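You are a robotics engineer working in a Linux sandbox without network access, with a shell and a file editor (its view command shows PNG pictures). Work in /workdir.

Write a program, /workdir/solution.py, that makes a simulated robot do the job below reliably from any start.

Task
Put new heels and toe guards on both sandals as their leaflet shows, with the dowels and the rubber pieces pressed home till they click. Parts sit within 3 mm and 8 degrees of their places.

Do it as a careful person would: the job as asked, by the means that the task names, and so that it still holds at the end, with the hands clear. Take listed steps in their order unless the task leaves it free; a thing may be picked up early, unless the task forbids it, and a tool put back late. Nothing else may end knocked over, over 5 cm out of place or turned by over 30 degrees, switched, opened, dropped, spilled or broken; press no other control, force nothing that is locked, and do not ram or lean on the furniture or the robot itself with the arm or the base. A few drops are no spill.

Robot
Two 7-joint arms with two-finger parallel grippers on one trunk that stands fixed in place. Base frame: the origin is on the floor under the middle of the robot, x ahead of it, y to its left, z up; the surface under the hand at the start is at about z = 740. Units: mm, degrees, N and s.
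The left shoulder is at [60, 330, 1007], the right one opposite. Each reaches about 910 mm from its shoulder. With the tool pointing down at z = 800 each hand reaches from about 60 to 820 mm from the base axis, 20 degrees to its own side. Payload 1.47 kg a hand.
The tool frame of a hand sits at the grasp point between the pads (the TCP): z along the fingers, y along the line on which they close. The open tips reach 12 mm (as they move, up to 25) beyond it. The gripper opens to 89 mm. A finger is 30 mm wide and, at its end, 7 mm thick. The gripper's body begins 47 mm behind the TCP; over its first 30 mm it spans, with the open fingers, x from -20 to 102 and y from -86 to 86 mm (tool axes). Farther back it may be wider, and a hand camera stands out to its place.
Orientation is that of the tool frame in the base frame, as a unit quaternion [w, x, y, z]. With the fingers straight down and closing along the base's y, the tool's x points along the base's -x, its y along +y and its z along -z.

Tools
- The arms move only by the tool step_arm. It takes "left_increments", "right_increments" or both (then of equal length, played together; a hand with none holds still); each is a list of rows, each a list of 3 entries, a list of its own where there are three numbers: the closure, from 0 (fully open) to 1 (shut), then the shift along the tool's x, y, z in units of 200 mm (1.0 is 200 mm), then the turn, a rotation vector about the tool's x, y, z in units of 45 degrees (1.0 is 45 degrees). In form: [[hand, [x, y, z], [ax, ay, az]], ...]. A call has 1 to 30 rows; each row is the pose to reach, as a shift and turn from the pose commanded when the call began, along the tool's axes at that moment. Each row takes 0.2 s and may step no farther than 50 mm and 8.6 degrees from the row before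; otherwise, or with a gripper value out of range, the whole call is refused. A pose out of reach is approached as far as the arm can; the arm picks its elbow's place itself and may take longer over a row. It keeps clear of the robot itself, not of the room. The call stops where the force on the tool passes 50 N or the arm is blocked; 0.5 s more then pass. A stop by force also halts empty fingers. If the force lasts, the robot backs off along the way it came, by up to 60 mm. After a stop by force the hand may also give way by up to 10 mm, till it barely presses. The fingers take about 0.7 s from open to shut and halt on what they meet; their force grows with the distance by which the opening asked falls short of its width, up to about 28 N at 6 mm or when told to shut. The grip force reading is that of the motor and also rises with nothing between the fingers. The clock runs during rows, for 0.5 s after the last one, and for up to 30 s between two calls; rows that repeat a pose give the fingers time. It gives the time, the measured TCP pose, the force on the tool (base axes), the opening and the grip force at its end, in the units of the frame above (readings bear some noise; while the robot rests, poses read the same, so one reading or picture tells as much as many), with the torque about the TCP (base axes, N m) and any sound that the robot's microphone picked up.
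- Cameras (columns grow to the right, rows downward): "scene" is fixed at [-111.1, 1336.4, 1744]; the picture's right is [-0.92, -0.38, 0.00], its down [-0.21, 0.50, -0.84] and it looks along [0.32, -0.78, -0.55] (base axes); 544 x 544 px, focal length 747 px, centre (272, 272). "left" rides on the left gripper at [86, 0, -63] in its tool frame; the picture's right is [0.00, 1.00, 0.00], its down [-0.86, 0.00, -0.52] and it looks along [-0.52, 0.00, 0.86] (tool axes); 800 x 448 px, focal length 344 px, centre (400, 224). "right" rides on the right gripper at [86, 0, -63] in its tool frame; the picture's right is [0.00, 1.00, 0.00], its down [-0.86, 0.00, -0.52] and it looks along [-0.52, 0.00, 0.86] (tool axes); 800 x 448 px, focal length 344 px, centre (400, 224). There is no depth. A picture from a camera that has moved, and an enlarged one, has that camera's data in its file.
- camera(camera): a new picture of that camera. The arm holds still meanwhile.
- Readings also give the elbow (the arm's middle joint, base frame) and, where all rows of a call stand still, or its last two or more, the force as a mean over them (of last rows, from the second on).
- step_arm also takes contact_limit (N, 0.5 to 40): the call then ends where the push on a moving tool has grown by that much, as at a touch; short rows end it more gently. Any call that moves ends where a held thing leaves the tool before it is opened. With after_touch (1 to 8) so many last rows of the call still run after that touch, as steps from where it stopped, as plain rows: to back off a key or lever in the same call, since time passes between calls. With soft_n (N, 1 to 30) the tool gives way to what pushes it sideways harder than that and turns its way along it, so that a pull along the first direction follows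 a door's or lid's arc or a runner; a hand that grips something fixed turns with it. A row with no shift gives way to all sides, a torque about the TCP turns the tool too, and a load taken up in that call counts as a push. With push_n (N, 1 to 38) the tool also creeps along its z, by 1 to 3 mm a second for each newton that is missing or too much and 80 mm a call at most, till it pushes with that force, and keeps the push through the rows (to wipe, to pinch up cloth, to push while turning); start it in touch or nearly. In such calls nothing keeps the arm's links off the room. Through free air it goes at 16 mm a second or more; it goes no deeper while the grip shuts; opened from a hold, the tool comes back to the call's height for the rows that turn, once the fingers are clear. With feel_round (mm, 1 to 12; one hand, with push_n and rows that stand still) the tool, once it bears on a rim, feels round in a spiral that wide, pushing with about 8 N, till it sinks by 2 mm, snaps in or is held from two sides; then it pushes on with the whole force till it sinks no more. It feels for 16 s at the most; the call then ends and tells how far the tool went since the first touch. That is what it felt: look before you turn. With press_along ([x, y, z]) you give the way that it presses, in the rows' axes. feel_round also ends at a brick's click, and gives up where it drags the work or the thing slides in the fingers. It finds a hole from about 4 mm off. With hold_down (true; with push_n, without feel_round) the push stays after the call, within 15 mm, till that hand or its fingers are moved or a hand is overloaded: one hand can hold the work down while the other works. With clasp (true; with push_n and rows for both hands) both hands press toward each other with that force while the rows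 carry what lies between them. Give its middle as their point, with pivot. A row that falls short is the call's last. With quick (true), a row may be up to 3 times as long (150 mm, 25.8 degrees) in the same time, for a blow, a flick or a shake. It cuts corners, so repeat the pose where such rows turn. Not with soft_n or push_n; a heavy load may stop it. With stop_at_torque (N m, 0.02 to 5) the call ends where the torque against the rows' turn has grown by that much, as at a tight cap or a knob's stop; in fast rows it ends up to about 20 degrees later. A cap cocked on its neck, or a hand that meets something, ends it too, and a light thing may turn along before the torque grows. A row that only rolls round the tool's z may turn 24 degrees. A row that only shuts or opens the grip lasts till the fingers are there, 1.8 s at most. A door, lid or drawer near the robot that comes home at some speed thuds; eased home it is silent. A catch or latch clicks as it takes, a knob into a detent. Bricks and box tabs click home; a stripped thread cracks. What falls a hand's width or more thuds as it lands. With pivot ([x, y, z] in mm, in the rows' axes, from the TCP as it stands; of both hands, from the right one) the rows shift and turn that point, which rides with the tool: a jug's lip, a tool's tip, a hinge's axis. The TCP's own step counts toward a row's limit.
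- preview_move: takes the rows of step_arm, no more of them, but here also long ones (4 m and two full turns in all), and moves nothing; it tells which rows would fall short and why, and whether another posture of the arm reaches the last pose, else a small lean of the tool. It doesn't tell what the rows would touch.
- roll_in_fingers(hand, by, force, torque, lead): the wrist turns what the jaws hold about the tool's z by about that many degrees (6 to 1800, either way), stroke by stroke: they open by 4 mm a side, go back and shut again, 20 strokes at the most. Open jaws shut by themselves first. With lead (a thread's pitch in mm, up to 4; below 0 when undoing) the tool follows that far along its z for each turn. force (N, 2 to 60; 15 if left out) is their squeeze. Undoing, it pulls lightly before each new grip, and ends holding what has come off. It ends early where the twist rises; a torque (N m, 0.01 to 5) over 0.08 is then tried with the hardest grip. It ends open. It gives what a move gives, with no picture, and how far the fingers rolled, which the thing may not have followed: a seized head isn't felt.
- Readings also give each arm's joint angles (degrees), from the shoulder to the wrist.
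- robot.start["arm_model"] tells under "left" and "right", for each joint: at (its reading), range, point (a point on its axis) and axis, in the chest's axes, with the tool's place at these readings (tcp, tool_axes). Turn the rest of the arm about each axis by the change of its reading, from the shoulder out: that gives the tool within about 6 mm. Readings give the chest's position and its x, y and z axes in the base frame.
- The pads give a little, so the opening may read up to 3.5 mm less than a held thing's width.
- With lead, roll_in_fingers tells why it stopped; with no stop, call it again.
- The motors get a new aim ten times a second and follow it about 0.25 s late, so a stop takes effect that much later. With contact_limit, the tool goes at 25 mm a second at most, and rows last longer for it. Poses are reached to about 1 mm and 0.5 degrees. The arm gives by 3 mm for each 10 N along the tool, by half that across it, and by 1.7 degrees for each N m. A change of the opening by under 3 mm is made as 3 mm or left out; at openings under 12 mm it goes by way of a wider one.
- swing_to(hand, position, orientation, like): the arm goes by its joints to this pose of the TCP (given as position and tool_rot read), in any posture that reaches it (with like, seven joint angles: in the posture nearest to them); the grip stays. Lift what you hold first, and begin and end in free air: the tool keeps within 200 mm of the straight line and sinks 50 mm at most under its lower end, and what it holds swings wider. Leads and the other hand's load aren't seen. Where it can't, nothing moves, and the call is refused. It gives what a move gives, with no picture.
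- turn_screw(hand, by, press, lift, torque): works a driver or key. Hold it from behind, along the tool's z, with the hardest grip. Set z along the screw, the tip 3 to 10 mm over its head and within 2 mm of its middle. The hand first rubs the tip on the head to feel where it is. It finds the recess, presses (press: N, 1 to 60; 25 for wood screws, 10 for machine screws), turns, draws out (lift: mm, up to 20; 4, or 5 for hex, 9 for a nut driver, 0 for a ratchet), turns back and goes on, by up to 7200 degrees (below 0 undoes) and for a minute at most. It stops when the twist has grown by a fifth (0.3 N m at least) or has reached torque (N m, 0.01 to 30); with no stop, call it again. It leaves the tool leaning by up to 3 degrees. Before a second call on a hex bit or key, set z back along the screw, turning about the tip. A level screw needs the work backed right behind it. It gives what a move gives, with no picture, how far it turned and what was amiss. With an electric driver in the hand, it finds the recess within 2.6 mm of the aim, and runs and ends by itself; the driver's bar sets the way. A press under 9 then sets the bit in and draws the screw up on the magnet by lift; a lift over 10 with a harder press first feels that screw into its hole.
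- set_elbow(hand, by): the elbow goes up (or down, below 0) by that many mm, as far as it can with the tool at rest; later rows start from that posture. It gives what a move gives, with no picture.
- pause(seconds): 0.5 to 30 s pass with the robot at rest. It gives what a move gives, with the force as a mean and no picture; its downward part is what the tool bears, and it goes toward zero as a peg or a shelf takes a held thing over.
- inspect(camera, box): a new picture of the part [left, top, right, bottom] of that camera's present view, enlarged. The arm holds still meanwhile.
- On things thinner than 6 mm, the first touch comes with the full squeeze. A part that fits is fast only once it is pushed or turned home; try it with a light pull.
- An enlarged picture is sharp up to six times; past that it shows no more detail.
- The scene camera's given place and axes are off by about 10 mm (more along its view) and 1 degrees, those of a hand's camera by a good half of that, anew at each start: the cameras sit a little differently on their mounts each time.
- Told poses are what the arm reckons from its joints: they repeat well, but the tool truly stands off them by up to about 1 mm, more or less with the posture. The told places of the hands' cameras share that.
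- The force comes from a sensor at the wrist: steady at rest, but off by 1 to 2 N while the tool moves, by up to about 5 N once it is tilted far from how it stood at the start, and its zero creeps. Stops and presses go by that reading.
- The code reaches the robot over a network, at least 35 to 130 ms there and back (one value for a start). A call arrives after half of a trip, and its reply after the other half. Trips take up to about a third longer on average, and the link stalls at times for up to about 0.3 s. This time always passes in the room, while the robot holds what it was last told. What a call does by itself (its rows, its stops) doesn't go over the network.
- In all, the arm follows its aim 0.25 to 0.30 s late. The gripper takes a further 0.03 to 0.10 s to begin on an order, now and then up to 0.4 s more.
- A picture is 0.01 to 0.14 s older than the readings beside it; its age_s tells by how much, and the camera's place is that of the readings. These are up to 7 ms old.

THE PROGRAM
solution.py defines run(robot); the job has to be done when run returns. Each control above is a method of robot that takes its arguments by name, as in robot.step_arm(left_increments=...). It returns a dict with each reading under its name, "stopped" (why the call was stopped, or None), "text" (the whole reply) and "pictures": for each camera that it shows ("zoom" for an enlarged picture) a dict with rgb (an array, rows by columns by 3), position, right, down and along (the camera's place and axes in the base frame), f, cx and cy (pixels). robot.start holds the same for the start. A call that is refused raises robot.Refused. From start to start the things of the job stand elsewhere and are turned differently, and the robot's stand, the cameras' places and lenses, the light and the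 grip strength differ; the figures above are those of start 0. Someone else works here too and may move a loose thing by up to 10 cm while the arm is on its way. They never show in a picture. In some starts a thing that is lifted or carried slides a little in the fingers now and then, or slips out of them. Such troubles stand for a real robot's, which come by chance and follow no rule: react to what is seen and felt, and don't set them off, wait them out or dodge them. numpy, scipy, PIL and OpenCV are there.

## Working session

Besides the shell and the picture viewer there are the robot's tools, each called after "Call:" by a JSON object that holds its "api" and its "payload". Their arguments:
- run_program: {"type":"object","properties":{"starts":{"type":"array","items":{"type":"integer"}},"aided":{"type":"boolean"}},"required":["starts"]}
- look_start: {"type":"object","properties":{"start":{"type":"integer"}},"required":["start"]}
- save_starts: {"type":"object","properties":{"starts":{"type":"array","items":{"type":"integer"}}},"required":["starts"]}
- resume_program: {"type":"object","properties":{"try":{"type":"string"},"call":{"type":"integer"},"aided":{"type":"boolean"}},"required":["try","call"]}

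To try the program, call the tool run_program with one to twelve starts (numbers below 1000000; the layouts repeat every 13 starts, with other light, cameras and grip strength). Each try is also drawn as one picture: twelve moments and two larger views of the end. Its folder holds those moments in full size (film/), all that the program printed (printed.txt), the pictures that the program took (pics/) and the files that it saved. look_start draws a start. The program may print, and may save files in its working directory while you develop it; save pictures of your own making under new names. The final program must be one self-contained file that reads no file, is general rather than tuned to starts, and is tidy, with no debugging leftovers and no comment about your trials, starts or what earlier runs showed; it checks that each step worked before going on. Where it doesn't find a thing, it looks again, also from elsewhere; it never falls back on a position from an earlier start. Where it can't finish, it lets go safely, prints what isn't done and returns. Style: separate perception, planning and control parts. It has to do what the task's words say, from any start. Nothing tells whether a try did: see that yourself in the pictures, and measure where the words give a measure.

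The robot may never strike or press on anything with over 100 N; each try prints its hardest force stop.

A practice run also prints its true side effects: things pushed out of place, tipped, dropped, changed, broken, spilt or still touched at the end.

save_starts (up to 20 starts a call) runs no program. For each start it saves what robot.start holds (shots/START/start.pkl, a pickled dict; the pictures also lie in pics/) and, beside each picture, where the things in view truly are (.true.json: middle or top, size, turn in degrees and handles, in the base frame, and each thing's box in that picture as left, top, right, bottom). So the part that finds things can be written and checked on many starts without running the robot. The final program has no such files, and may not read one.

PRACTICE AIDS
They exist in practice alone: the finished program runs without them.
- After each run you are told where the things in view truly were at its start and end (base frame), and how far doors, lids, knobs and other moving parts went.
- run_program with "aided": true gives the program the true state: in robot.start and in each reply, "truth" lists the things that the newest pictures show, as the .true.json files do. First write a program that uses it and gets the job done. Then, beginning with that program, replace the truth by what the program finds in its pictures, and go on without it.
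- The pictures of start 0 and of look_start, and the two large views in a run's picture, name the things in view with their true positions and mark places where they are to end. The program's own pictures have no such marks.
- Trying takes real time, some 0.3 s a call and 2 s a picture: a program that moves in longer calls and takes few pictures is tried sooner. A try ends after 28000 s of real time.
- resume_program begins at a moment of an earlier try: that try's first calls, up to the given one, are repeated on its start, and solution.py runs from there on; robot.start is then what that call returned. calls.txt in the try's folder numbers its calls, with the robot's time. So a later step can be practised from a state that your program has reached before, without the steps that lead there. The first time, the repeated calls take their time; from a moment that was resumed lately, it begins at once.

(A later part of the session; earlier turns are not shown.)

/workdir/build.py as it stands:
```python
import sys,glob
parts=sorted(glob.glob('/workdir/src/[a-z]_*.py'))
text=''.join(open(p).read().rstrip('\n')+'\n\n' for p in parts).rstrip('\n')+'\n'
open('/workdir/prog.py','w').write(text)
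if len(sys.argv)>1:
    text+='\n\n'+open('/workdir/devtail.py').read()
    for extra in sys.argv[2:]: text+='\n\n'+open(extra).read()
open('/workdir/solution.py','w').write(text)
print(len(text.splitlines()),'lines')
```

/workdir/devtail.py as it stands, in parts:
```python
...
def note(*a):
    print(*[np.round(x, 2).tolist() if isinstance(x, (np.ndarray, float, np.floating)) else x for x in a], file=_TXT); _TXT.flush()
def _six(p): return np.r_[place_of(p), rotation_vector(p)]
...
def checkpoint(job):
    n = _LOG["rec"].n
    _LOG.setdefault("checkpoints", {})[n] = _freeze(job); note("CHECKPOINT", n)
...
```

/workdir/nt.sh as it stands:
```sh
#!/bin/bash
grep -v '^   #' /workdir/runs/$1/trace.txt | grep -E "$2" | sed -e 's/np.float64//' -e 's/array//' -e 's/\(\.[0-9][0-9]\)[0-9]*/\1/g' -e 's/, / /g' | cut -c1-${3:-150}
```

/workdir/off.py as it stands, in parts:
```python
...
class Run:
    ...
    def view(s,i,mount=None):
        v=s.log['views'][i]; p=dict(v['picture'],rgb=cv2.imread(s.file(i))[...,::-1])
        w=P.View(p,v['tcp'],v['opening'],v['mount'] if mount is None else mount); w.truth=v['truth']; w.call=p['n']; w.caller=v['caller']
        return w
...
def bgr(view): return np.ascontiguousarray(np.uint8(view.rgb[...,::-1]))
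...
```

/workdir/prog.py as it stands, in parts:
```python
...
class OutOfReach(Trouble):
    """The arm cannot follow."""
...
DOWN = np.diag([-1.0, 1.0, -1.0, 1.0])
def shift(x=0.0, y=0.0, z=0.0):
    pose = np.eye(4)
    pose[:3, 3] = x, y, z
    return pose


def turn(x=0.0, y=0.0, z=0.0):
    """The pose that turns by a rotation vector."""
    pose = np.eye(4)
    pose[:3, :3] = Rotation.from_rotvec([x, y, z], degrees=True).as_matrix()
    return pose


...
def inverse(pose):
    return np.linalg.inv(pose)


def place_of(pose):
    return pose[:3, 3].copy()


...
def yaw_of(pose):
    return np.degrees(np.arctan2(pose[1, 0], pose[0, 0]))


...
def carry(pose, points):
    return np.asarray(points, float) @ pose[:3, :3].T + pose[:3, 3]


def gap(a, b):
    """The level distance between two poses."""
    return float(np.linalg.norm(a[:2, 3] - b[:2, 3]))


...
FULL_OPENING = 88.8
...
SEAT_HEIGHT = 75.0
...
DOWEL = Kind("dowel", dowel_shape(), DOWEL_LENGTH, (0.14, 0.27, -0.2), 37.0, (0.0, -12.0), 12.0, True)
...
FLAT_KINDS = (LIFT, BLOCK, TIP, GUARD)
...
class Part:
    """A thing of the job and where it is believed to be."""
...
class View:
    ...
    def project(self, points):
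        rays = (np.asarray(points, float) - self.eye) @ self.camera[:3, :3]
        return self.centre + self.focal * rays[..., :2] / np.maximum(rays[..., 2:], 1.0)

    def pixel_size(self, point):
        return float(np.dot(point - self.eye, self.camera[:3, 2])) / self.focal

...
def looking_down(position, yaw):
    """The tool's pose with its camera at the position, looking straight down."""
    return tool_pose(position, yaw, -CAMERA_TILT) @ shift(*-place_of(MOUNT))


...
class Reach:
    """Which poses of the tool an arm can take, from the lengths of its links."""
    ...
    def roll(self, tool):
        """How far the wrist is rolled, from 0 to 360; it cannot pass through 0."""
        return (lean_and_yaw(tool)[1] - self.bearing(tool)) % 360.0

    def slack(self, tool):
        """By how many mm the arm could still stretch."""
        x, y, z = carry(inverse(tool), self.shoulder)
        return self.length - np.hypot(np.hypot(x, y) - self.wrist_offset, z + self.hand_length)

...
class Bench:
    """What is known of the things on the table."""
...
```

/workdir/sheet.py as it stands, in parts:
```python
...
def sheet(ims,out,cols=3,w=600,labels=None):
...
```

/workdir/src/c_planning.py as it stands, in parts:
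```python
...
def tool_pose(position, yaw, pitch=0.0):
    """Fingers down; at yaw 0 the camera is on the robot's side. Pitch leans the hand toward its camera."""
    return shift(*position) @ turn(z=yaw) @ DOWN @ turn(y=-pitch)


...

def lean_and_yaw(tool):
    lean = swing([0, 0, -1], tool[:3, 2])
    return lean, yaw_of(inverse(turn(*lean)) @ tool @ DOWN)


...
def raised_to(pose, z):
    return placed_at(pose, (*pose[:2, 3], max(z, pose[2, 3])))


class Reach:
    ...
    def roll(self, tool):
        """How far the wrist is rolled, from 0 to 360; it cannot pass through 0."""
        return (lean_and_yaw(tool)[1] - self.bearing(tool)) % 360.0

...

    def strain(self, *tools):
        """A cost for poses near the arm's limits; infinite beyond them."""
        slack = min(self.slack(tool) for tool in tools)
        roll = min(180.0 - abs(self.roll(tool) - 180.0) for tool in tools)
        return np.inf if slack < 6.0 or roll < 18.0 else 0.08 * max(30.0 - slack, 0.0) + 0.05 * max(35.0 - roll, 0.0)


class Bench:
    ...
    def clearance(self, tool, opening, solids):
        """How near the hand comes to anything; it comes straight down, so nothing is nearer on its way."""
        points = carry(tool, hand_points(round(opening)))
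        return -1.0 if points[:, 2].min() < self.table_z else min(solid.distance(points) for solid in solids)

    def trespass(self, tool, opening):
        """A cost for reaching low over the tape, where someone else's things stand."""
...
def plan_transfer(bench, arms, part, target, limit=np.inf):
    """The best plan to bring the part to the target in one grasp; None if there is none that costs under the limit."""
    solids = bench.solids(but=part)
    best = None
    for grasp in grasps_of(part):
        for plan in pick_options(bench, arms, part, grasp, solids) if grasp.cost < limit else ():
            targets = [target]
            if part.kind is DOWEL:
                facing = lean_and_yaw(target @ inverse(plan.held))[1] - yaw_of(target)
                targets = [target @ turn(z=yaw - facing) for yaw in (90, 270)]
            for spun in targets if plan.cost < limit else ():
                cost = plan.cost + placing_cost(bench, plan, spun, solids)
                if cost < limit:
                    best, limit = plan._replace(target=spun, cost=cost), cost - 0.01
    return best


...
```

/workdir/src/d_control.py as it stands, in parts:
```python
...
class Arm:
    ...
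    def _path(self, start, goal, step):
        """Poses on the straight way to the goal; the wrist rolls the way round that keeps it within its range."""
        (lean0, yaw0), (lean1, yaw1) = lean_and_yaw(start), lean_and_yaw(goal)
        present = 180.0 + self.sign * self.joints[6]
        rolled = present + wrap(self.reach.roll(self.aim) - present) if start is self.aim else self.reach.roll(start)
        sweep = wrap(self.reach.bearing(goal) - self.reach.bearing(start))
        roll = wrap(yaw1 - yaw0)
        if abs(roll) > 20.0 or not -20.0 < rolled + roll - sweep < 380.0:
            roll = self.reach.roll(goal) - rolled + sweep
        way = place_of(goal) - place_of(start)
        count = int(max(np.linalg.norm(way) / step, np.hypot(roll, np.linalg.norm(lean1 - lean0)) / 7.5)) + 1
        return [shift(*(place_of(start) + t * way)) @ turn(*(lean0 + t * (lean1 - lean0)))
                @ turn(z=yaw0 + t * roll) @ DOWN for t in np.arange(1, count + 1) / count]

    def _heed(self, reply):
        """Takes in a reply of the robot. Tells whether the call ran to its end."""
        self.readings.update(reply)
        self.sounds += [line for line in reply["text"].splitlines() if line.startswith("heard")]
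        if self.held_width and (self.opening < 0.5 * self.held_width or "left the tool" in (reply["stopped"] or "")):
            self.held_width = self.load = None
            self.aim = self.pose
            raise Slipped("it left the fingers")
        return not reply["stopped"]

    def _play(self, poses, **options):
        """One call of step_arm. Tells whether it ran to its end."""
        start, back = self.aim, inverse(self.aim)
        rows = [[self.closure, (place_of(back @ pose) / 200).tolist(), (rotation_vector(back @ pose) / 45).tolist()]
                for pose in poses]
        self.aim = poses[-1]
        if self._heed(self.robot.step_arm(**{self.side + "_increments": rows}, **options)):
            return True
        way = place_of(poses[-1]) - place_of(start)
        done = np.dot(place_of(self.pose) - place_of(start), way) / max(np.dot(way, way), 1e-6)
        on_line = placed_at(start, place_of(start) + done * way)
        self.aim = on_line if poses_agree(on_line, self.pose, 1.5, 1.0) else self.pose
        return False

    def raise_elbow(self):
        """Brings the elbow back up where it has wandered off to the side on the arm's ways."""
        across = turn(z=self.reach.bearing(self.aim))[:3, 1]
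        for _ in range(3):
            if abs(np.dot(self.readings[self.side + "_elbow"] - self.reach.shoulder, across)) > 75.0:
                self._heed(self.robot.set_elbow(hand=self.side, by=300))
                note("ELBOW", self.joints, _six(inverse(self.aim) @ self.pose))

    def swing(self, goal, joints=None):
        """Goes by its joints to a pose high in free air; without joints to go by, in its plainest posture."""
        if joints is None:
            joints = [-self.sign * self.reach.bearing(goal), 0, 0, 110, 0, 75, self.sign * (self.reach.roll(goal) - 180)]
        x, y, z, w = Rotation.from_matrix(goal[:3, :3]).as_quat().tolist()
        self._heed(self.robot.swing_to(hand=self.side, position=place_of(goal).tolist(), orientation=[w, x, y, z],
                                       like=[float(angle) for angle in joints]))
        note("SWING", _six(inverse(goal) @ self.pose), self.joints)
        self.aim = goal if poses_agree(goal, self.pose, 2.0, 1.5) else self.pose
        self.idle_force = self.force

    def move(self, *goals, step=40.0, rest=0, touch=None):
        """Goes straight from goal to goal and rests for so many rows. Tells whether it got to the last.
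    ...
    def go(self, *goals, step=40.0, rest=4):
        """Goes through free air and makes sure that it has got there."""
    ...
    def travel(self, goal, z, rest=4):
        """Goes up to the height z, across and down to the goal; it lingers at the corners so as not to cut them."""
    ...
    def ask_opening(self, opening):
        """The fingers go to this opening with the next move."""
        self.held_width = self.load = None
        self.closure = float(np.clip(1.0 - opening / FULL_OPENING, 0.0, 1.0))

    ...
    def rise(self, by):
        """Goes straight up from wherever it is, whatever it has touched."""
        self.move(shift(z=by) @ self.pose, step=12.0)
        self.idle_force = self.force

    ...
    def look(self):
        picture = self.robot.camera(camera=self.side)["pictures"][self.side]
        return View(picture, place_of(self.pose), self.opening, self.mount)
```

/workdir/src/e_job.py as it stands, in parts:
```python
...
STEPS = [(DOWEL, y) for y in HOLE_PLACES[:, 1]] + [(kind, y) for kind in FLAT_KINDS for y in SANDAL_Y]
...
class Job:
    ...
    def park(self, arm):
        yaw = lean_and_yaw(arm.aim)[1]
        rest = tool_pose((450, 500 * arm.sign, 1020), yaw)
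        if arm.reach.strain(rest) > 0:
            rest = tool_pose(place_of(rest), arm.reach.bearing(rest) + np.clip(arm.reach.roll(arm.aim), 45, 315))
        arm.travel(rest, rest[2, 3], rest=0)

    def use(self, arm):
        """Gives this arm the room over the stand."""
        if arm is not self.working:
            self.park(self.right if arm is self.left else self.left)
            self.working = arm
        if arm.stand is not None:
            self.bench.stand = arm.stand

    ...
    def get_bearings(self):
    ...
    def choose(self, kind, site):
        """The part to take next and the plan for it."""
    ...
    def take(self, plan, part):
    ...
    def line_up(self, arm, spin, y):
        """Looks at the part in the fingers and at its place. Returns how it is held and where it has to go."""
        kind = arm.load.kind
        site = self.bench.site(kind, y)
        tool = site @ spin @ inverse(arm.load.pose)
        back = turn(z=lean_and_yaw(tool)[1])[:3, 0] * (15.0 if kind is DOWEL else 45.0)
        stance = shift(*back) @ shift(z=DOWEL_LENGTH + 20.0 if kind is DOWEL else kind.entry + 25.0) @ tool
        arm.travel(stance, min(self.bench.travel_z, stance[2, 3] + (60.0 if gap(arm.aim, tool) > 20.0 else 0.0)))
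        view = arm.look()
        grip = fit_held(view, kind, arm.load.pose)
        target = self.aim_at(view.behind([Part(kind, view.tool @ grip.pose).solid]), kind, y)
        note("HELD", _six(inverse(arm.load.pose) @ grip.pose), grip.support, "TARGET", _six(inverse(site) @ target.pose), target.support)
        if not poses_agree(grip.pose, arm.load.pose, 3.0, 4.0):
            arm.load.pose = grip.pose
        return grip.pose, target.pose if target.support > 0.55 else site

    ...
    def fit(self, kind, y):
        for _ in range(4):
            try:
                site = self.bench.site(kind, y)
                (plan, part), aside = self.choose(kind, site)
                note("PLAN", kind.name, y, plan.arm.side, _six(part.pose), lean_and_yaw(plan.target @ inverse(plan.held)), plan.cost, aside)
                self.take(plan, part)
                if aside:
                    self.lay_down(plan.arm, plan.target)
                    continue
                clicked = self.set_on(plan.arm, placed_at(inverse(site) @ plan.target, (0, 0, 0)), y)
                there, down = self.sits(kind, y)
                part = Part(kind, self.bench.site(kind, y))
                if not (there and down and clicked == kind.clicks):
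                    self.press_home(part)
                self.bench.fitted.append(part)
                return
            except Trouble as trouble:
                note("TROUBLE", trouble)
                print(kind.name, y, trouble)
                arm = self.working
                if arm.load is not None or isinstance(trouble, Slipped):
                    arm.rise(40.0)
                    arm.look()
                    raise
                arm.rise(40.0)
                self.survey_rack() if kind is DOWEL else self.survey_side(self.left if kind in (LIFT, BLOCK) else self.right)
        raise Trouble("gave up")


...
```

Call:
{"api": "run_program", "payload": {"starts": [0], "aided": true}}

```text
start 0: the program ran to its end; ended at 87 s after 43 calls; force stops 0; side effects: none; picture: runs/020_start0/film.png
truly, at the start (base frame, mm): heel lift middle [288.0, 224.0, 744.0], turned -175.0 degrees; heel block middle [456.0, 162.0, 755.0], turned 76.0 degrees; heel lift middle [375.0, 205.0, 744.0], turned -89.0 degrees; heel block middle [554.0, 141.0, 755.0], turned -158.0 degrees; dowel middle [287.0, 84.0, 773.0], turned -107.0 degrees; dowel middle [274.0, 41.0, 773.0], turned -107.0 degrees; heel tip middle [467.0, -194.0, 745.0], turned 81.0 degrees; toe guard middle [254.0, -150.0, 745.0], turned -116.0 degrees; dowel middle [261.0, -3.0, 773.0], turned -107.0 degrees; dowel middle [248.0, -46.0, 773.0], turned -107.0 degrees; heel tip middle [565.0, -199.0, 745.0], turned 15.0 degrees; toe guard middle [377.0, -165.0, 745.0], turned -108.0 degrees; sandal leaflet middle [730.0, -22.0, 873.0], turned -91.0 degrees; dowel block middle [267.0, 19.0, 751.0], turned -107.0 degrees; phone middle [410.0, 350.0, 779.0], turned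 -90.0 degrees; foam cover middle [480.0, 315.0, 766.0], turned -90.0 degrees
truly, at the end (base frame, mm): heel lift middle [288.0, 224.0, 744.0], turned -175.0 degrees; heel block middle [456.0, 162.0, 755.0], turned 76.0 degrees; heel lift middle [375.0, 205.0, 744.0], turned -89.0 degrees; heel block middle [554.0, 141.0, 755.0], turned -158.0 degrees; dowel middle [287.0, 84.0, 773.0], turned -107.0 degrees; dowel middle [274.0, 41.0, 773.0], turned -107.0 degrees; heel tip middle [467.0, -194.0, 745.0], turned 81.0 degrees; toe guard middle [254.0, -150.0, 745.0], turned -116.0 degrees; dowel middle [261.0, -3.0, 773.0], turned -107.0 degrees; dowel middle [248.0, -46.0, 773.0], turned -107.0 degrees; heel tip middle [565.0, -199.0, 745.0], turned 15.0 degrees; toe guard middle [377.0, -165.0, 745.0], turned -108.0 degrees; dowel block middle [267.0, 19.0, 751.0], turned -107.0 degrees; foam cover middle [480.0, 315.0, 766.0], turned -90.0 degrees; phone middle [410.0, 350.0, 779.0], turned -90.0 degrees; upper pole middle [550.0, 305.0, 781.0], turned -90.0 degrees
calls 43 real 44
```

```bash
cd /workdir; cut -c1-520 runs/020_start0/trace.txt | grep -v '^   #' | sed 's/np.float64//g' | head -60; grep "stopped\|short\|clear" runs/020_start0/trace.txt | grep '^   #' | cut -c1-250
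```

```text
J left [44.8, -28.2, -24.7, 125.6, -11.5, 80.8, -65.5]
J right [21.5, -25.5, -6.6, 126.0, -2.9, 79.3, -73.9]
PV ({'stopped': None, 'text': 'every row is in reach', 'every row is in reach': '', 'truth': [{'name': 'heel lift', 'centre': [288.0, 224.0, 744.0], 'size': [53.0, 56.0, 8.0], 'yaw': -175.0, 'tilt': 0, 'foot_top_z': [740.0, 748.0]}, {'name': 'heel block', 'centre': [456.0, 162.0, 755.0], 'size': [52.0, 55.0, 30.0], 'yaw': 76.0, 'tilt': 0, 'foot_top_z': [740.0, 770.0]}, {'name': 'heel lift', 'centre': [375.0, 205.0, 744.0], 'size': [53.0, 56.0, 8.0], 'yaw': -89.0, 'tilt': 0, 'foot_top_z': [740.0, 748.0]}, {'name': '
PV 45 0 every row is in reach
PV 45 90 every row is in reach
PV 45 180 every row is in reach
PV 45 270 left hand would fall short: row 25 (row 25: joint 2, 7 at its end (1 is at the shoulder); short by 1.0 mm and 13.0 degrees; another posture of the arm reaches the last pose)
PV 90 0 every row is in reach
PV 90 90 every row is in reach
PV 90 180 every row is in reach
PV 90 270 every row is in reach
J 90 90 left [84.4, -63.3, -80.5, 152.4, 46.8, 38.9, -121.9] [86.0, 592.0, 1146.0] [0.0, 0.1, -0.5]
J 90 180 right [27.0, -6.5, -31.9, 147.7, 84.1, 90.3, -52.1] [82.9, -350.0, 1303.1] [-1.4, -1.1, 0.0]
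MEET 90 True [0.3, -0.1, 0.44, 0.0, -0.16, -0.0] [106.3, -69.9, -79.7, 149.4, 58.5, 18.8, -131.0] [34.8, -4.6, -22.1, 146.3, 99.0, 80.9, -53.0] [-1.4, -1.2, -0.1] [-0.1, 0.2, -0.5]
J 90 180 left [81.2, -45.0, -78.8, 150.1, 63.3, 53.3, -42.8] [80.0, 534.9, 1221.1] [0.2, 0.5, -0.3]
J 90 270 right [24.3, -6.4, -29.3, 147.9, 84.3, 90.4, -141.9] [82.0, -348.1, 1303.1] [-1.5, -1.1, 0.1]
MEET 90 True [-0.1, -0.4, 0.24, 0.11, 0.0, 0.11] [101.5, -43.8, -79.8, 146.6, 81.0, 42.0, -53.0] [32.3, -4.8, -19.5, 146.6, 99.1, 80.9, -142.8] [-1.4, -1.4, 0.0] [0.2, 0.1, 0.0]
J 45 90 left [69.7, -36.5, -41.3, 133.8, 19.3, 52.4, -69.5] [43.1, 476.0, 1265.9] [0.0, 0.3, -0.4]
J 45 180 right [20.1, -25.0, -3.2, 131.2, 46.1, 66.1, 0.3] [-11.0, -359.0, 1295.0] [-0.6, -0.8, 0.3]
MEET 45 False [0.1, 0.14, -5.54, 0.13, -0.04, -0.11] [81.5, -26.4, -46.3, 138.6, 30.8, 36.7, -77.4] [23.8, -19.4, 2.1, 134.9, 52.4, 54.6, -2.4] [-0.7, -0.9, 0.2] [-0.3, 0.1, -0.1]
J 45 180 left [50.9, -29.3, -27.8, 133.0, 33.4, 57.6, 9.4] [13.9, 425.0, 1284.8] [-0.1, 0.1, -0.2]
J 45 270 right [32.2, -25.9, -12.7, 131.8, 41.6, 62.7, -86.1] [-2.9, -382.9, 1293.2] [-0.7, -0.6, 0.3]
MEET 45 True [-0.14, -0.4, -0.17, -0.06, 0.08, 0.15] [57.8, -19.1, -25.7, 136.9, 45.5, 43.6, 2.2] [36.5, -19.3, -8.3, 135.7, 49.2, 50.7, -89.9] [-0.7, -0.7, 0.2] [0.1, 0.2, -0.2]
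   #31 r 17 64.0 [400.1, -26.6, 1046.4] F [-0.7, -0.9, 0.2] w 68.0 j7 -2.4 ['stopped in row 17 (right hand): the force on the tool changed by as much as was asked (hand on the other arm);']
```

```bash
cd /workdir; for s in 1 3 6; do grep -E "SHORT|SWING|Refused" runs/019_start$s/trace.txt | cut -c1-200 | tail -4; done; python3 - <<'EOF'
import pickle,numpy as np
s=pickle.load(open('/workdir/shots/0/start.pkl','rb'))
for k,v in s['arm_model']['left'].items(): print(k,np.round(v,2).tolist())
EOF
grep -n "019_start7" -r runs/019_start7/printed.txt; grep -B3 -A3 "50 N\|passed" runs/019_start7/trace.txt | cut -c1-220 | head -20
```

```text
SHORT [1.94, -97.66, -0.33, -0.98, -0.59, -0.1] [44.3, 65.1, 17.2, 22.0, -37.5, 116.0, 134.7]
    self.swing(raised_to(goal, TABLE_Z + SWING_HEIGHT))
Refused: it found no way there; nothing moved
SHORT [2.14, -0.54, 0.06, -0.27, -0.59, -0.24] [54.0, 68.2, -40.1, 19.8, 11.9, 115.1, 124.6]
    self.swing(raised_to(goal, TABLE_Z + SWING_HEIGHT))
Refused: it found no way there; nothing moved
SHORT [11.6, 6.34, 7.03, -0.33, -0.41, -0.01] [56.6, 66.5, 22.3, 18.9, -36.5, 122.7, 148.1]
    self.swing(raised_to(goal, TABLE_Z + SWING_HEIGHT))
Refused: it found no way there; nothing moved
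at [68.35, -35.57, -27.45, 118.57, -15.58, 93.68, -135.62]
range [[-175.0, 175.0], [-116.0, 118.0], [-175.0, 175.0], [-3.0, 181.0], [-175.0, 175.0], [-95.0, 178.0], [-175.0, 175.0]]
point [[60.0, 330.0, 0.0], [60.0, 330.0, 0.0], [-2.9, 488.4, 238.3], [33.6, 462.1, 265.4], [288.9, 241.2, 362.0], [288.9, 241.2, 362.0], [343.2, 188.0, 265.0]]
axis [[0.0, 0.0, -1.0], [0.93, 0.37, 0.0], [0.21, -0.54, -0.81], [0.69, 0.68, -0.27], [-0.71, 0.7, -0.06], [0.7, 0.71, -0.0], [-0.0, 0.0, 1.0]]
SIGHT heel lift [288.28, 196.68, 740.25, 0.0, 0.0, 85.35] 0.92 [0.05000000074505806, 0.11999999731779099, -0.029999999329447746]
   #64 l 1 136.6 [287.6, 195.7, 833.2] F [0.1, 0.0, -0.1] w 72.0 j7 14.8 
   #65 l 15 140.2 [288.0, 195.2, 762.6] F [0.0, -0.1, -0.4] w 72.0 j7 16.9 
   #66 l 1 141.2 [288.9, 194.8, 764.9] F [0.0, -0.6, 1.5] w 31.7 j7 17.3 ['stops so far: 1, the hardest at 50 N', 'stopped in row 1 (left hand): the force on the tool passed its limit at 50 N (the readings are from after
   #67 l 1 142.2 [288.8, 194.9, 764.8] F [0.1, 0.0, -0.4] w 71.6 j7 17.2 ['stops so far: 1, the hardest at 50 N']
TROUBLE the fingers shut to 31.7 mm, not to 55.7
   #68 l 4 143.6 [288.3, 195.2, 804.7] F [0.2, -0.2, -0.3] w 71.6 j7 15.5 ['stops so far: 1, the hardest at 50 N']
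   #69 l 22 148.6 [413.7, 207.0, 904.6] F [0.1, -0.2, -0.3] w 71.6 j7 -93.6 ['stops so far: 1, the hardest at 50 N']
   #70 l 6 150.4 [413.8, 207.1, 833.2] F [0.1, 0.0, -0.2] w 71.6 j7 -94.8 ['stops so far: 1, the hardest at 50 N']
   #71 camera {'camera': 'left'}
SIGHT heel lift [414.71, 205.5, 740.25, 0.0, 0.0, -25.18] 0.82 [0.009999999776482582, 0.12999999523162842, -0.03999999910593033]
   #72 l 1 151.4 [412.9, 206.8, 833.2] F [0.3, 0.0, -0.4] w 71.6 j7 -94.6 ['stops so far: 1, the hardest at 50 N']
   #73 l 15 155.0 [413.2, 207.0, 763.4] F [0.1, 0.1, -0.3] w 71.6 j7 -97.7 ['stops so far: 1, the hardest at 50 N']
   #74 l 1 156.7 [412.8, 207.1, 763.1] F [0.2, 0.1, -0.3] w 55.4 j7 -97.7 ['stops so far: 1, the hardest at 50 N']
   #75 l 3 157.8 [413.3, 206.9, 788.8] F [0.1, 0.2, -0.7] w 55.4 j7 -96.2 ['stops so far: 1, the hardest at 50 N']
   #76 l 4 159.2 [413.4, 206.8, 918.3] F [0.0, 0.0, -0.4] w 55.4 j7 -93.6 ['stops so far: 1, the hardest at 50 N']
   #77 l 7 161.2 [421.2, 220.2, 918.1] F [0.0, 0.0, -0.4] w 69.5 j7 -95.7 ['heard: thud', 'stops so far: 1, the hardest at 50 N']
DROP heel lift -0.15 [421.2, 220.2, 918.1]
   #78 l 22 166.7 [569.5, 182.8, 940.3] F [0.0, -0.1, -0.3] w 69.5 j7 45.8 ['stops so far: 1, the hardest at 50 N']
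   #79 l 12 169.7 [599.1, 174.9, 844.3] F [0.0, -0.3, -0.3] w 69.5 j7 70.2 ['stops so far: 1, the hardest at 50 N']Traceback (most recent call last):
  File "<stdin>", line 3, in <module>
    return _wrapfunc(a, 'round', decimals=decimals, out=out)
    return _wrapit(obj, method, *args, **kwds)
    result = getattr(arr, method)(*args, **kwds)
numpy._core._exceptions._UFuncOutputCastingError: Cannot cast ufunc 'multiply' output from dtype('float64') to dtype('bool') with casting rule 'same_kind'
```

```bash
cd /workdir; cp -r src old/src_020; python3 - <<'EOF'
import sys; sys.path.insert(0,'/workdir')
import pickle,numpy as np, prog as P
s=pickle.load(open('/workdir/shots/0/start.pkl','rb'))
r=P.Reach(s['arm_model']['left'],s['chest position'])
print(r.length,r.hand_length,r.wrist_offset)
for xh,yc in ((380,-10),(380,40),(380,-110),(530,-60)):
  for x,y,yaw,h in ((-100,170,270,300),(-100,0,270,300),(50,180,270,300),(-110,0,0,280),(-100,170,0,300),(50,0,270,300),(170,0,270,300),(50,330,270,300),(50,330,0,300)):
    t=P.looking_down((xh+x,yc+y,740+h),yaw)
    print(xh,yc,x,y,yaw,'dist %.0f roll %.0f'%(r.length-r.slack(t),r.roll(t)),end=' | ')
  print()
EOF
```

```text
648.78172973282 246.82142000000002 76.01850629383348
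380 -10 -100 170 270 dist 379 roll 314 | 380 -10 -100 0 270 dist 519 roll 330 | 380 -10 50 180 270 dist 455 roll 299 | 380 -10 -110 0 0 dist 464 roll 54 | 380 -10 -100 170 0 dist 400 roll 33 | 380 -10 50 0 270 dist 586 roll 316 | 380 -10 170 0 270 dist 658 roll 308 | 380 -10 50 330 270 dist 372 roll 278 | 380 -10 50 330 0 dist 508 roll 1 | 
380 40 -100 170 270 dist 341 roll 306 | 380 40 -100 0 270 dist 476 roll 326 | 380 40 50 180 270 dist 424 roll 292 | 380 40 -110 0 0 dist 436 roll 49 | 380 40 -100 170 0 dist 386 roll 25 | 380 40 50 0 270 dist 548 roll 312 | 380 40 170 0 270 dist 623 roll 304 | 380 40 50 330 270 dist 352 roll 270 | 380 40 50 330 0 dist 510 roll 354 | 
380 -110 -100 170 270 dist 459 roll 325 | 380 -110 -100 0 270 dist 608 roll 335 | 380 -110 50 180 270 dist 525 roll 309 | 380 -110 -110 0 0 dist 530 roll 60 | 380 -110 -100 170 0 dist 441 roll 46 | 380 -110 50 0 270 dist 668 roll 322 | 380 -110 170 0 270 dist 733 roll 314 | 380 -110 50 330 270 dist 424 roll 292 | 380 -110 50 330 0 dist 518 roll 15 | 
530 -60 -100 170 270 dist 496 roll 305 | 530 -60 -100 0 270 dist 627 roll 319 | 530 -60 50 180 270 dist 594 roll 296 | 530 -60 -110 0 0 dist 608 roll 44 | 530 -60 -100 170 0 dist 546 roll 28 | 530 -60 50 0 270 dist 714 roll 310 | 530 -60 170 0 270 dist 796 roll 304 | 530 -60 50 330 270 dist 518 roll 281 | 530 -60 50 330 0 dist 653 roll 6 | 
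```

```bash
cd /workdir; python3 - <<'EOF'
import re
p='src/c_planning.py'; s=open(p).read()
s=s.replace('''def lean_and_yaw(tool):
    lean = swing([0, 0, -1], tool[:3, 2])
    return lean, yaw_of(inverse(turn(*lean)) @ tool @ DOWN)
''','''def yaw_and_lean(tool):
    """The tool's orientation as a turn about the vertical and then a lean, which turns along with it."""
    lean = swing([0, 0, -1], tool[:3, 2])
    yaw = yaw_of(inverse(turn(*lean)) @ tool @ DOWN)
    return yaw, carry(turn(z=-yaw), lean)


def heading(tool):
    return yaw_and_lean(tool)[0]
''')
s=s.replace("lean_and_yaw(tool)[1]","heading(tool)").replace("lean_and_yaw(target @ inverse(plan.held))[1]","heading(target @ inverse(plan.held))")
s+='''

def plan_view(bench, arms, point):
    """The arm and pose with which a camera best looks straight down from the point; None if none can."""
    solids = bench.solids()
    options = []
    for arm, yaw in product(arms, (0, 90, 180, 270)):
        tool = looking_down(point, yaw)
        turning = abs(arm.reach.roll(tool) - arm.reach.roll(arm.aim))
        cost = arm.reach.strain(tool) + arm.reach.crossing(tool) + 0.002 * turning + 0.5 * arms.index(arm)
        if cost < np.inf and bench.clearance(tool, FULL_OPENING, solids) >= 20.0:
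            options.append((cost, arm, tool))
    return min(options, key=lambda option: option[0])[1:] if options else None
'''
s=s.replace('''    def strain(self, *tools):''','''    def crossing(self, tool):
        """A cost for reaching far over to the other arm's side."""
        return 0.02 * max(-np.sign(self.shoulder[1]) * tool[1, 3] - 100.0, 0.0)

    def strain(self, *tools):''')
open(p,'w').write(s)
p='src/d_control.py'; s=open(p).read()
s=s.replace("(lean0, yaw0), (lean1, yaw1) = lean_and_yaw(start), lean_and_yaw(goal)","(yaw0, lean0), (yaw1, lean1) = yaw_and_lean(start), yaw_and_lean(goal)")
s=s.replace('''        count = int(max(np.linalg.norm(way) / step, np.hypot(roll, np.linalg.norm(lean1 - lean0)) / 7.5)) + 1
        return [shift(*(place_of(start) + t * way)) @ turn(*(lean0 + t * (lean1 - lean0)))
                @ turn(z=yaw0 + t * roll) @ DOWN for t in np.arange(1, count + 1) / count]''','''        count = int(max(np.linalg.norm(way) / step, np.hypot(roll, np.linalg.norm(lean1 - lean0)) / 7.0)) + 1
        return [shift(*(place_of(start) + t * way)) @ turn(z=yaw0 + t * roll) @ turn(*(lean0 + t * (lean1 - lean0))) @ DOWN
                for t in np.arange(1, count + 1) / count]''')
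s=s.replace('''    def _heed(self, reply):
        """Takes in a reply of the robot. Tells whether the call ran to its end."""
        self.readings.update(reply)''','''    def _order(self, control, **arguments):
        """Calls on the robot and takes in its reply. Tells whether the call ran to its end."""
        try:
            reply = control(**arguments)
        except self.robot.Refused as refusal:
            self.aim = self.pose
            raise OutOfReach(refusal) from None
        self.readings.update(reply)''')
s=s.replace('self._heed(self.robot.step_arm(**{self.side + "_increments": rows}, **options))','self._order(self.robot.step_arm, **{self.side + "_increments": rows}, **options)')
s=s.replace('self._heed(self.robot.set_elbow(hand=self.side, by=300))','self._order(self.robot.set_elbow, hand=self.side, by=300)')
s=s.replace('''self._heed(self.robot.swing_to(hand=self.side, position=place_of(goal).tolist(), orientation=[w, x, y, z],
                                       like=[float(angle) for angle in joints]))''','''self._order(self.robot.swing_to, hand=self.side, position=place_of(goal).tolist(), orientation=[w, x, y, z],
                    like=[float(angle) for angle in joints])''')
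open(p,'w').write(s)
p='src/e_job.py'; s=open(p).read()
s=s.replace("lean_and_yaw(arm.aim)[1]","heading(arm.aim)").replace("lean_and_yaw(tool)[1]","heading(tool)").replace("lean_and_yaw(plan.target","yaw_and_lean(plan.target")
s=s.replace("arm.travel(stance, min(self.bench.travel_z, stance[2, 3] + (60.0 if gap(arm.aim, tool) > 20.0 else 0.0)))","arm.travel(stance, stance[2, 3] + (5.0 if gap(arm.aim, tool) > 20.0 else 0.0))")
open(p,'w').write(s)
EOF
grep -n "lean_and_yaw" src/*.py; cat > ex/drop.py <<'EOF'
def experiment(robot):
    rng = np.random.default_rng(int(robot.start["left_position"][0] * 10))
    job = Job(robot); job.get_bearings(); bench = job.bench
    for kind, y in STEPS[::-1]:
        try:
            site = bench.site(kind, y)
            (plan, part), aside = job.choose(kind, site)
            job.take(plan, part); arm = plan.arm
            tool = plan.target @ inverse(plan.held)
            z = tool[2, 3] + 5 + (76 if kind is DOWEL else kind.entry + 25)
            top = raised_to(arm.aim, z); end = raised_to(tool, z)
            path = arm._path(top, end, 20.0); t = rng.uniform(-0.5, 1.0)
            if t < 0: arm.go(raised_to(arm.aim, z + 120 * t), rest=0)
            else: arm.go(top, top, path[int(t * len(path))], rest=0)
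            arm.ask_opening(arm.opening + 14); arm.move(shift(*rng.uniform(-15, 15, 2)) @ arm.aim, step=5.0, rest=3)
            note("DROP", kind.name, round(t, 2), _six(arm.pose)[:3])
        except Trouble as e:
            note("TROUBLE", e); job.working.rise(40.0)
    checkpoint(job)
    seen = {}
    def view_at(point):
        option = plan_view(bench, sorted(job.arms, key=lambda arm: arm is not job.working), point)
        if option is None: note("NOVIEW", point); return
        arm, tool = option
        try:
            job.use(arm); arm.ask_opening(FULL_OPENING); arm.travel(tool, bench.travel_z); arm.look()
        except Trouble as e: note("TROUBLE", e)
    for x, y in ((-100, 170), (30, 190), (160, 170), (160, 0), (30, 0), (-100, 0), (-100, -170), (30, -190), (160, -170)):
        view_at(carry(bench.stand, (x, y, 300 - SEAT_HEIGHT)))
        for t in robot.truth:
            if t["name"] in [k.name for k in FLAT_KINDS + (DOWEL,)]: seen[t["name"], tuple(t["centre"])] = t
    checkpoint(job)
    for (name, c), t in sorted(seen.items(), key=lambda item: item[0][1][1]):
        note("REST", name, np.array(c) - place_of(bench.stand) + (0, 0, 75), "tilt", t["tilt"], "yaw", t["yaw"], np.array(t["foot_top_z"]) - 740)
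        if c[2] < 700: continue
        arm = job.left if c[1] > bench.stand[1, 3] - 30 else job.right
        job.use(arm)
        for yaw in (90, 200):
            try:
                tool = tool_pose((c[0], c[1], max(c[2] + 90, 890)), yaw * arm.sign, -5)
                if arm.reach.strain(tool) < np.inf and bench.clearance(tool, FULL_OPENING, bench.solids()) > 10 and bench.trespass(tool, FULL_OPENING) < 1:
                    arm.travel(tool, bench.travel_z); arm.look()
            except Trouble as e: note("TROUBLE", e)
EOF
python3 build.py dev ex/drop.py
```

```text
1627 lines
```

Call:
{"api": "run_program", "payload": {"starts": [0,1,4,6,7,10], "aided": true}}

```text
start 0: the program ran to its end; ended at 512 s after 233 calls; force stops 0; side effects: none; picture: runs/021_start0/film.png
truly, at the start (base frame, mm): heel lift middle [288.0, 224.0, 744.0], turned -175.0 degrees; heel block middle [456.0, 162.0, 755.0], turned 76.0 degrees; heel lift middle [375.0, 205.0, 744.0], turned -89.0 degrees; heel block middle [554.0, 141.0, 755.0], turned -158.0 degrees; dowel middle [287.0, 84.0, 773.0], turned -107.0 degrees; dowel middle [274.0, 41.0, 773.0], turned -107.0 degrees; heel tip middle [467.0, -194.0, 745.0], turned 81.0 degrees; toe guard middle [254.0, -150.0, 745.0], turned -116.0 degrees; dowel middle [261.0, -3.0, 773.0], turned -107.0 degrees; dowel middle [248.0, -46.0, 773.0], turned -107.0 degrees; heel tip middle [565.0, -199.0, 745.0], turned 15.0 degrees; toe guard middle [377.0, -165.0, 745.0], turned -108.0 degrees; sandal leaflet middle [730.0, -22.0, 873.0], turned -91.0 degrees; dowel block middle [267.0, 19.0, 751.0], turned -107.0 degrees; phone middle [410.0, 350.0, 779.0], turned -90.0 degrees; foam cover middle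 [480.0, 315.0, 766.0], turned -90.0 degrees
truly, at the end (base frame, mm): heel lift middle [375.0, 58.0, 819.0], turned -101.0 degrees; heel block middle [474.0, 133.0, 761.0], turned 49.0 degrees; heel lift middle [371.0, -14.0, 754.0], turned -68.0 degrees; heel block middle [463.0, 197.0, 766.0], turned 105.0 degrees; dowel middle [287.0, 84.0, 773.0], turned -92.0 degrees; dowel middle [282.0, -34.0, 745.0], turned -19.0 degrees; heel tip middle [468.0, -195.0, 745.0], turned 81.0 degrees; toe guard middle [472.0, -242.0, 745.0], turned -135.0 degrees; dowel middle [261.0, -3.0, 773.0], turned -122.0 degrees; dowel middle [246.0, -46.0, 773.0], turned -112.0 degrees; heel tip middle [565.0, -199.0, 745.0], turned 15.0 degrees; toe guard middle [428.0, -156.0, 745.0], turned 118.0 degrees; foam cover middle [480.0, 315.0, 766.0], turned -90.0 degrees; upper pole middle [550.0, 305.0, 781.0], turned -90.0 degrees; phone middle [410.0, 350.0, 779.0], turned -90.0 degrees; ring light parts board middle [480.0, 350.0, 752.0], turned -90.0 degrees
calls 233 real 334

start 1: the program ran to its end; ended at 529 s after 232 calls; force stops 0; side effects: none; picture: runs/021_start1/film.png
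truly, at the start (base frame, mm): heel lift middle [409.0, 157.0, 744.0], turned -111.0 degrees; heel block middle [502.0, 147.0, 755.0], turned -82.0 degrees; heel lift middle [414.0, 245.0, 744.0], turned 16.0 degrees; heel block middle [649.0, 150.0, 755.0], turned 63.0 degrees; dowel middle [379.0, 59.0, 773.0], turned -104.0 degrees; dowel middle [368.0, 15.0, 773.0], turned -104.0 degrees; heel tip middle [541.0, -199.0, 745.0], turned -105.0 degrees; toe guard middle [427.0, -142.0, 745.0], turned -93.0 degrees; dowel middle [357.0, -28.0, 773.0], turned -104.0 degrees; dowel middle [346.0, -72.0, 773.0], turned -104.0 degrees; heel tip middle [662.0, -207.0, 745.0], turned 156.0 degrees; toe guard middle [462.0, -232.0, 745.0], turned 86.0 degrees; dowel block middle [362.0, -7.0, 751.0], turned -104.0 degrees; battery pack middle [400.0, 350.0, 751.0], turned -90.0 degrees; phone middle [510.0, 350.0, 779.0], turned -90.0 degrees; foam cover middle [580.0, 315.0, 766.0], turned -90.0 degrees
truly, at the end (base frame, mm): heel lift middle [407.0, 158.0, 744.0], turned -111.0 degrees; heel block middle [415.0, 1.0, 755.0], turned -16.0 degrees; heel lift middle [424.0, 135.0, 752.0], turned -176.0 degrees; heel block middle [694.0, 90.0, 755.0], turned 57.0 degrees; dowel middle [325.0, 152.0, 745.0], turned -14.0 degrees; dowel middle [385.0, 40.0, 767.0], turned 126.0 degrees; heel tip middle [541.0, -199.0, 745.0], turned -105.0 degrees; dowel middle [423.0, -82.0, 751.0], turned 105.0 degrees; dowel middle [417.0, -48.0, 745.0], turned 46.0 degrees; heel tip middle [662.0, -207.0, 745.0], turned 156.0 degrees; toe guard middle [489.0, -205.0, 745.0], turned 98.0 degrees; dowel block middle [360.0, -6.0, 751.0], turned -104.0 degrees; battery pack middle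 [400.0, 350.0, 751.0], turned -90.0 degrees; phone middle [510.0, 350.0, 779.0], turned -90.0 degrees; foam cover middle [580.0, 315.0, 766.0], turned -90.0 degrees; ring light parts board middle [580.0, 350.0, 752.0], turned -90.0 degrees
calls 232 real 358

start 4: the program ran to its end; ended at 453 s after 192 calls; force stops 0; side effects: none; picture: runs/021_start4/film.png
truly, at the start (base frame, mm): heel lift middle [293.0, 190.0, 744.0], turned -168.0 degrees; heel block middle [314.0, 276.0, 755.0], turned -95.0 degrees; heel lift middle [392.0, 253.0, 744.0], turned -90.0 degrees; heel block middle [493.0, 219.0, 755.0], turned -14.0 degrees; dowel middle [294.0, 97.0, 773.0], turned -86.0 degrees; dowel middle [298.0, 52.0, 773.0], turned -86.0 degrees; heel tip middle [381.0, -164.0, 745.0], turned 6.0 degrees; toe guard middle [276.0, -119.0, 745.0], turned -1.0 degrees; dowel middle [301.0, 7.0, 773.0], turned -86.0 degrees; dowel middle [305.0, -38.0, 773.0], turned -86.0 degrees; heel tip middle [469.0, -132.0, 745.0], turned 152.0 degrees; toe guard middle [378.0, -94.0, 745.0], turned 44.0 degrees; dowel block middle [299.0, 29.0, 751.0], turned -86.0 degrees; foam cover middle [480.0, 365.0, 766.0], turned -90.0 degrees; phone middle [410.0, 400.0, 779.0], turned -90.0 degrees; upper pole middle [550.0, 355.0, 781.0], turned -90.0 degrees
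truly, at the end (base frame, mm): heel lift middle [325.0, 236.0, 744.0], turned -171.0 degrees; heel block middle [328.0, 58.0, 772.0], turned -4.0 degrees; heel lift middle [392.0, 253.0, 744.0], turned -90.0 degrees; heel block middle [488.0, 213.0, 755.0], turned -13.0 degrees; dowel middle [291.0, 96.0, 773.0], turned -85.0 degrees; dowel middle [296.0, 51.0, 773.0], turned -85.0 degrees; heel tip middle [376.0, -119.0, 755.0], turned 17.0 degrees; toe guard middle [249.0, -155.0, 745.0], turned -18.0 degrees; dowel middle [379.0, 40.0, 755.0], turned -57.0 degrees; dowel middle [313.0, -4.0, 767.0], turned -2.0 degrees; heel tip middle [469.0, -132.0, 745.0], turned 152.0 degrees; toe guard middle [391.0, -95.0, 745.0], turned 39.0 degrees; phone middle [410.0, 400.0, 779.0], turned -90.0 degrees; foam cover middle [480.0, 365.0, 766.0], turned -90.0 degrees; battery pack middle [300.0, 400.0, 751.0], turned -90.0 degrees; upper pole middle [550.0, 355.0, 781.0], turned -90.0 degrees
calls 192 real 317

start 6: the program ran to its end; ended at 490 s after 222 calls; force stops 0; side effects: none; picture: runs/021_start6/film.png
truly, at the start (base frame, mm): heel lift middle [311.0, 53.0, 744.0], turned 71.0 degrees; heel block middle [421.0, 50.0, 755.0], turned -122.0 degrees; heel lift middle [302.0, 151.0, 744.0], turned -147.0 degrees; heel block middle [509.0, 54.0, 755.0], turned -85.0 degrees; dowel middle [281.0, -21.0, 773.0], turned -78.0 degrees; dowel middle [291.0, -65.0, 773.0], turned -78.0 degrees; heel tip middle [431.0, -300.0, 745.0], turned -149.0 degrees; toe guard middle [290.0, -293.0, 745.0], turned -155.0 degrees; dowel middle [300.0, -109.0, 773.0], turned -78.0 degrees; dowel middle [310.0, -153.0, 773.0], turned -78.0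 degrees; heel tip middle [529.0, -291.0, 745.0], turned -140.0 degrees; toe guard middle [358.0, -264.0, 745.0], turned -91.0 degrees; dowel block middle [296.0, -87.0, 751.0], turned -78.0 degrees; phone middle [410.0, 250.0, 779.0], turned -90.0 degrees; foam cover middle [480.0, 215.0, 766.0], turned -90.0 degrees; upper pole middle [550.0, 205.0, 781.0], turned -90.0 degrees
truly, at the end (base frame, mm): heel lift middle [312.0, 55.0, 744.0], turned 84.0 degrees; heel block middle [300.0, -358.0, 765.0], turned 135.0 degrees; heel lift middle [294.0, 163.0, 744.0], turned -148.0 degrees; heel block middle [390.0, 15.0, 762.0], turned 90.0 degrees; dowel middle [382.0, -38.0, 841.0], turned -92.0 degrees; dowel middle [291.0, -66.0, 773.0], turned -94.0 degrees; heel tip middle [477.0, -292.0, 765.0], turned 61.0 degrees; toe guard middle [299.0, -311.0, 745.0], turned -154.0 degrees; dowel middle [379.0, -154.0, 841.0], turned -94.0 degrees; dowel middle [363.0, -176.0, 843.0], turned -113.0 degrees; heel tip middle [556.0, -324.0, 745.0], turned -140.0 degrees; toe guard middle [536.0, -76.0, 858.0], turned -82.0 degrees; battery pack middle [300.0, 250.0, 751.0], turned -90.0 degrees; phone middle [410.0, 250.0, 779.0], turned -90.0 degrees; foam cover middle [480.0, 215.0, 766.0], turned -90.0 degrees; ring light parts board middle [480.0, 250.0, 752.0], turned -90.0 degrees
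calls 222 real 338

start 7: the program ran to its end; ended at 485 s after 215 calls; force stops 0; side effects: none; picture: runs/021_start7/film.png
truly, at the start (base frame, mm): heel lift middle [288.0, 195.0, 744.0], turned -5.0 degrees; heel block middle [599.0, 174.0, 755.0], turned 64.0 degrees; heel lift middle [413.0, 206.0, 744.0], turned -115.0 degrees; heel block middle [623.0, 266.0, 755.0], turned -161.0 degrees; dowel middle [338.0, 109.0, 773.0], turned -92.0 degrees; dowel middle [337.0, 64.0, 773.0], turned -92.0 degrees; heel tip middle [444.0, -113.0, 745.0], turned 6.0 degrees; toe guard middle [362.0, -167.0, 745.0], turned -1.0 degrees; dowel middle [335.0, 19.0, 773.0], turned -92.0 degrees; dowel middle [334.0, -26.0, 773.0], turned -92.0 degrees; heel tip middle [562.0, -160.0, 745.0], turned 62.0 degrees; toe guard middle [290.0, -88.0, 745.0], turned -87.0 degrees; dowel block middle [336.0, 42.0, 751.0], turned -92.0 degrees; phone middle [460.0, 400.0, 779.0], turned -90.0 degrees; battery pack middle [350.0, 400.0, 751.0], turned -90.0 degrees; foam cover middle [530.0, 365.0, 766.0], turned -90.0 degrees
truly, at the end (base frame, mm): heel lift middle [384.0, 62.0, 752.0], turned 180.0 degrees; heel block middle [606.0, 171.0, 755.0], turned 43.0 degrees; heel lift middle [388.0, 295.0, 744.0], turned 179.0 degrees; heel block middle [474.0, 264.0, 755.0], turned -135.0 degrees; dowel middle [336.0, 88.0, 767.0], turned 178.0 degrees; dowel middle [365.0, 103.0, 750.0], turned -6.0 degrees; heel tip middle [380.0, -64.0, 753.0], turned 121.0 degrees; toe guard middle [298.0, -160.0, 745.0], turned -33.0 degrees; dowel middle [365.0, -68.0, 760.0], turned -163.0 degrees; heel tip middle [515.0, -99.0, 750.0], turned 153.0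 degrees; toe guard middle [322.0, -86.0, 745.0], turned -87.0 degrees; phone middle [460.0, 400.0, 779.0], turned -90.0 degrees; battery pack middle [350.0, 400.0, 751.0], turned -90.0 degrees; foam cover middle [530.0, 365.0, 766.0], turned -90.0 degrees; ring light parts board middle [530.0, 400.0, 752.0], turned -90.0 degrees; microphone middle [530.0, 445.0, 786.0], turned -90.0 degrees
calls 215 real 339

start 10: the program ran to its end; ended at 458 s after 209 calls; force stops 0; side effects: none; picture: runs/021_start10/film.png
truly, at the start (base frame, mm): heel lift middle [413.0, 109.0, 744.0], turned -138.0 degrees; heel block middle [555.0, 119.0, 755.0], turned 125.0 degrees; heel lift middle [439.0, 203.0, 744.0], turned -84.0 degrees; heel block middle [708.0, 104.0, 755.0], turned 108.0 degrees; dowel middle [425.0, 7.0, 773.0], turned -90.0 degrees; dowel middle [425.0, -38.0, 773.0], turned -90.0 degrees; heel tip middle [685.0, -199.0, 745.0], turned 52.0 degrees; toe guard middle [426.0, -190.0, 745.0], turned -149.0 degrees; dowel middle [425.0, -83.0, 773.0], turned -90.0 degrees; dowel middle [425.0, -128.0, 773.0], turned -90.0 degrees; heel tip middle [638.0, -284.0, 745.0], turned 40.0 degrees; toe guard middle [512.0, -253.0, 745.0], turned -149.0 degrees; dowel block middle [425.0, -60.0, 751.0], turned -90.0 degrees; battery pack middle [450.0, 300.0, 751.0], turned -90.0 degrees; phone middle [560.0, 300.0, 779.0], turned -90.0 degrees; foam cover middle [630.0, 265.0, 766.0], turned -90.0 degrees
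truly, at the end (base frame, mm): heel lift middle [499.0, 119.0, 744.0], turned -134.0 degrees; heel block middle [726.0, -4.0, 765.0], turned 161.0 degrees; heel lift middle [440.0, 202.0, 744.0], turned -84.0 degrees; heel block middle [754.0, 125.0, 755.0], turned 112.0 degrees; dowel middle [512.0, 10.0, 843.0], turned -89.0 degrees; dowel middle [425.0, -37.0, 773.0], turned -77.0 degrees; toe guard middle [770.0, 7.0, 745.0], turned -88.0 degrees; dowel middle [425.0, -83.0, 773.0], turned -75.0 degrees; dowel middle [430.0, -127.0, 767.0], turned -9.0 degrees; heel tip middle [638.0, -284.0, 745.0], turned 40.0 degrees; toe guard middle [585.0, -262.0, 745.0], turned -42.0 degrees; battery pack middle [450.0, 300.0, 751.0], turned -90.0 degrees; phone middle [560.0, 300.0, 779.0], turned -90.0 degrees; foam cover middle [630.0, 265.0, 766.0], turned -90.0 degrees; ring light parts board middle [630.0, 300.0, 752.0], turned -90.0 degrees; microphone middle [630.0, 345.0, 786.0], turned -90.0 degrees
calls 209 real 302
```

```bash
cd /workdir; cat > fallen.py <<'EOF'
"""data of the drop runs"""
from off import *
import types
KINDS={k.name:k for k in (P.DOWEL,)+P.FLAT_KINDS}
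class Drop:
    def __init__(s,name):
        s.r=r=Run(name); cps=sorted(r.log['checkpoints']); s.cp=cps
        vs=r.log['views']
        s.over=[i for i,v in enumerate(vs) if cps[0]<v['picture']['n']<=cps[1]]
        s.close=[i for i,v in enumerate(vs) if v['picture']['n']>cps[1]]
        seen={}
        for i in s.over+s.close:
            for t in vs[i]['truth']:
                if t['name'] in KINDS or t['name']=='dowel block': seen[t['name'],tuple(t['centre'])]=t
        s.parts=[t for t in seen.values() if t['name'] in KINDS and t['centre'][2]>700]
        s.rack=[t for t in seen.values() if t['name']=='dowel block']
        fz=r.log['checkpoints'][cps[0]]
        b=fz[3]['bench'][3]
        s.bench=P.Bench(b['stand']); s.bench.leaflet=b['leaflet']; s.bench.tape=b['tape']
        s.bench.loose=[P.Part(P.RACK,p[3]['pose']) for p in b['loose'] if p[3]['kind'][1]=='dowel block']
        s.stands={a[3]['side']:a[3]['stand'] for a in fz[3]['arms']}
    def near(s,t):
        c=np.array(t['centre']); return [i for i in s.close if np.hypot(*(np.array(s.r.log['views'][i]['tcp'])[:2]-c[:2]))<6]
RUNS=sorted(d.split('/')[-1] for d in glob.glob('/workdir/runs/021_*'))
if __name__=='__main__':
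    ims=[];labs=[]
    for n in RUNS:
        d=Drop(n)
        for t in d.parts:
            c=np.array(t['centre']); rel=c-d.bench.stand[:3,3]+(0,0,75)
            if t['tilt']==0 and (t['foot_top_z'][0]==740 or t['name']=='dowel' and c[2]==773): continue
            ids=d.near(t) or d.over
            vs=[d.r.view(i) for i in ids]; v=min(vs,key=lambda v:np.linalg.norm(v.project(c)-v.centre))
            u,w=v.project(c); h=48/v.pixel_size(c)
            im=cv2.getRectSubPix(bgr(v),(int(2*h),int(2*h)),(float(u),float(w)))
            ims.append(cv2.resize(im,(170,170),interpolation=cv2.INTER_CUBIC)); labs.append('%s %s t%d z%d'%(n[9:],t['name'][-5:],t['tilt'],t['foot_top_z'][0]-740))
    print(len(ims)); sheet(ims,'/tmp/o.png',9,170,labs)
EOF
python3 fallen.py; cat sheet.py
```

```text
40
import sys,cv2,numpy as np
def sheet(ims,out,cols=3,w=600,labels=None):
    ts=[]
    for i,im in enumerate(ims):
        h=int(w*.56)
        s=min(w/im.shape[1],h/im.shape[0])
        t=np.zeros((h,w,3),np.uint8); r=cv2.resize(im,None,fx=s,fy=s,interpolation=cv2.INTER_AREA); t[:r.shape[0],:r.shape[1]]=r[:h,:w]
        cv2.putText(t,str(labels[i] if labels else i),(4,16),0,.55,(0,255,0),2); ts.append(t)
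    while len(ts)%cols: ts.append(np.zeros_like(ts[0]))
    cv2.imwrite(out,np.vstack([np.hstack(ts[i:i+cols]) for i in range(0,len(ts),cols)]))
if __name__=='__main__':
    fs=sys.argv[4:]
    sheet([cv2.imread(f) for f in fs],sys.argv[1],int(sys.argv[2]),int(sys.argv[3]),[f.split('/')[-1][:-4] for f in fs])
```

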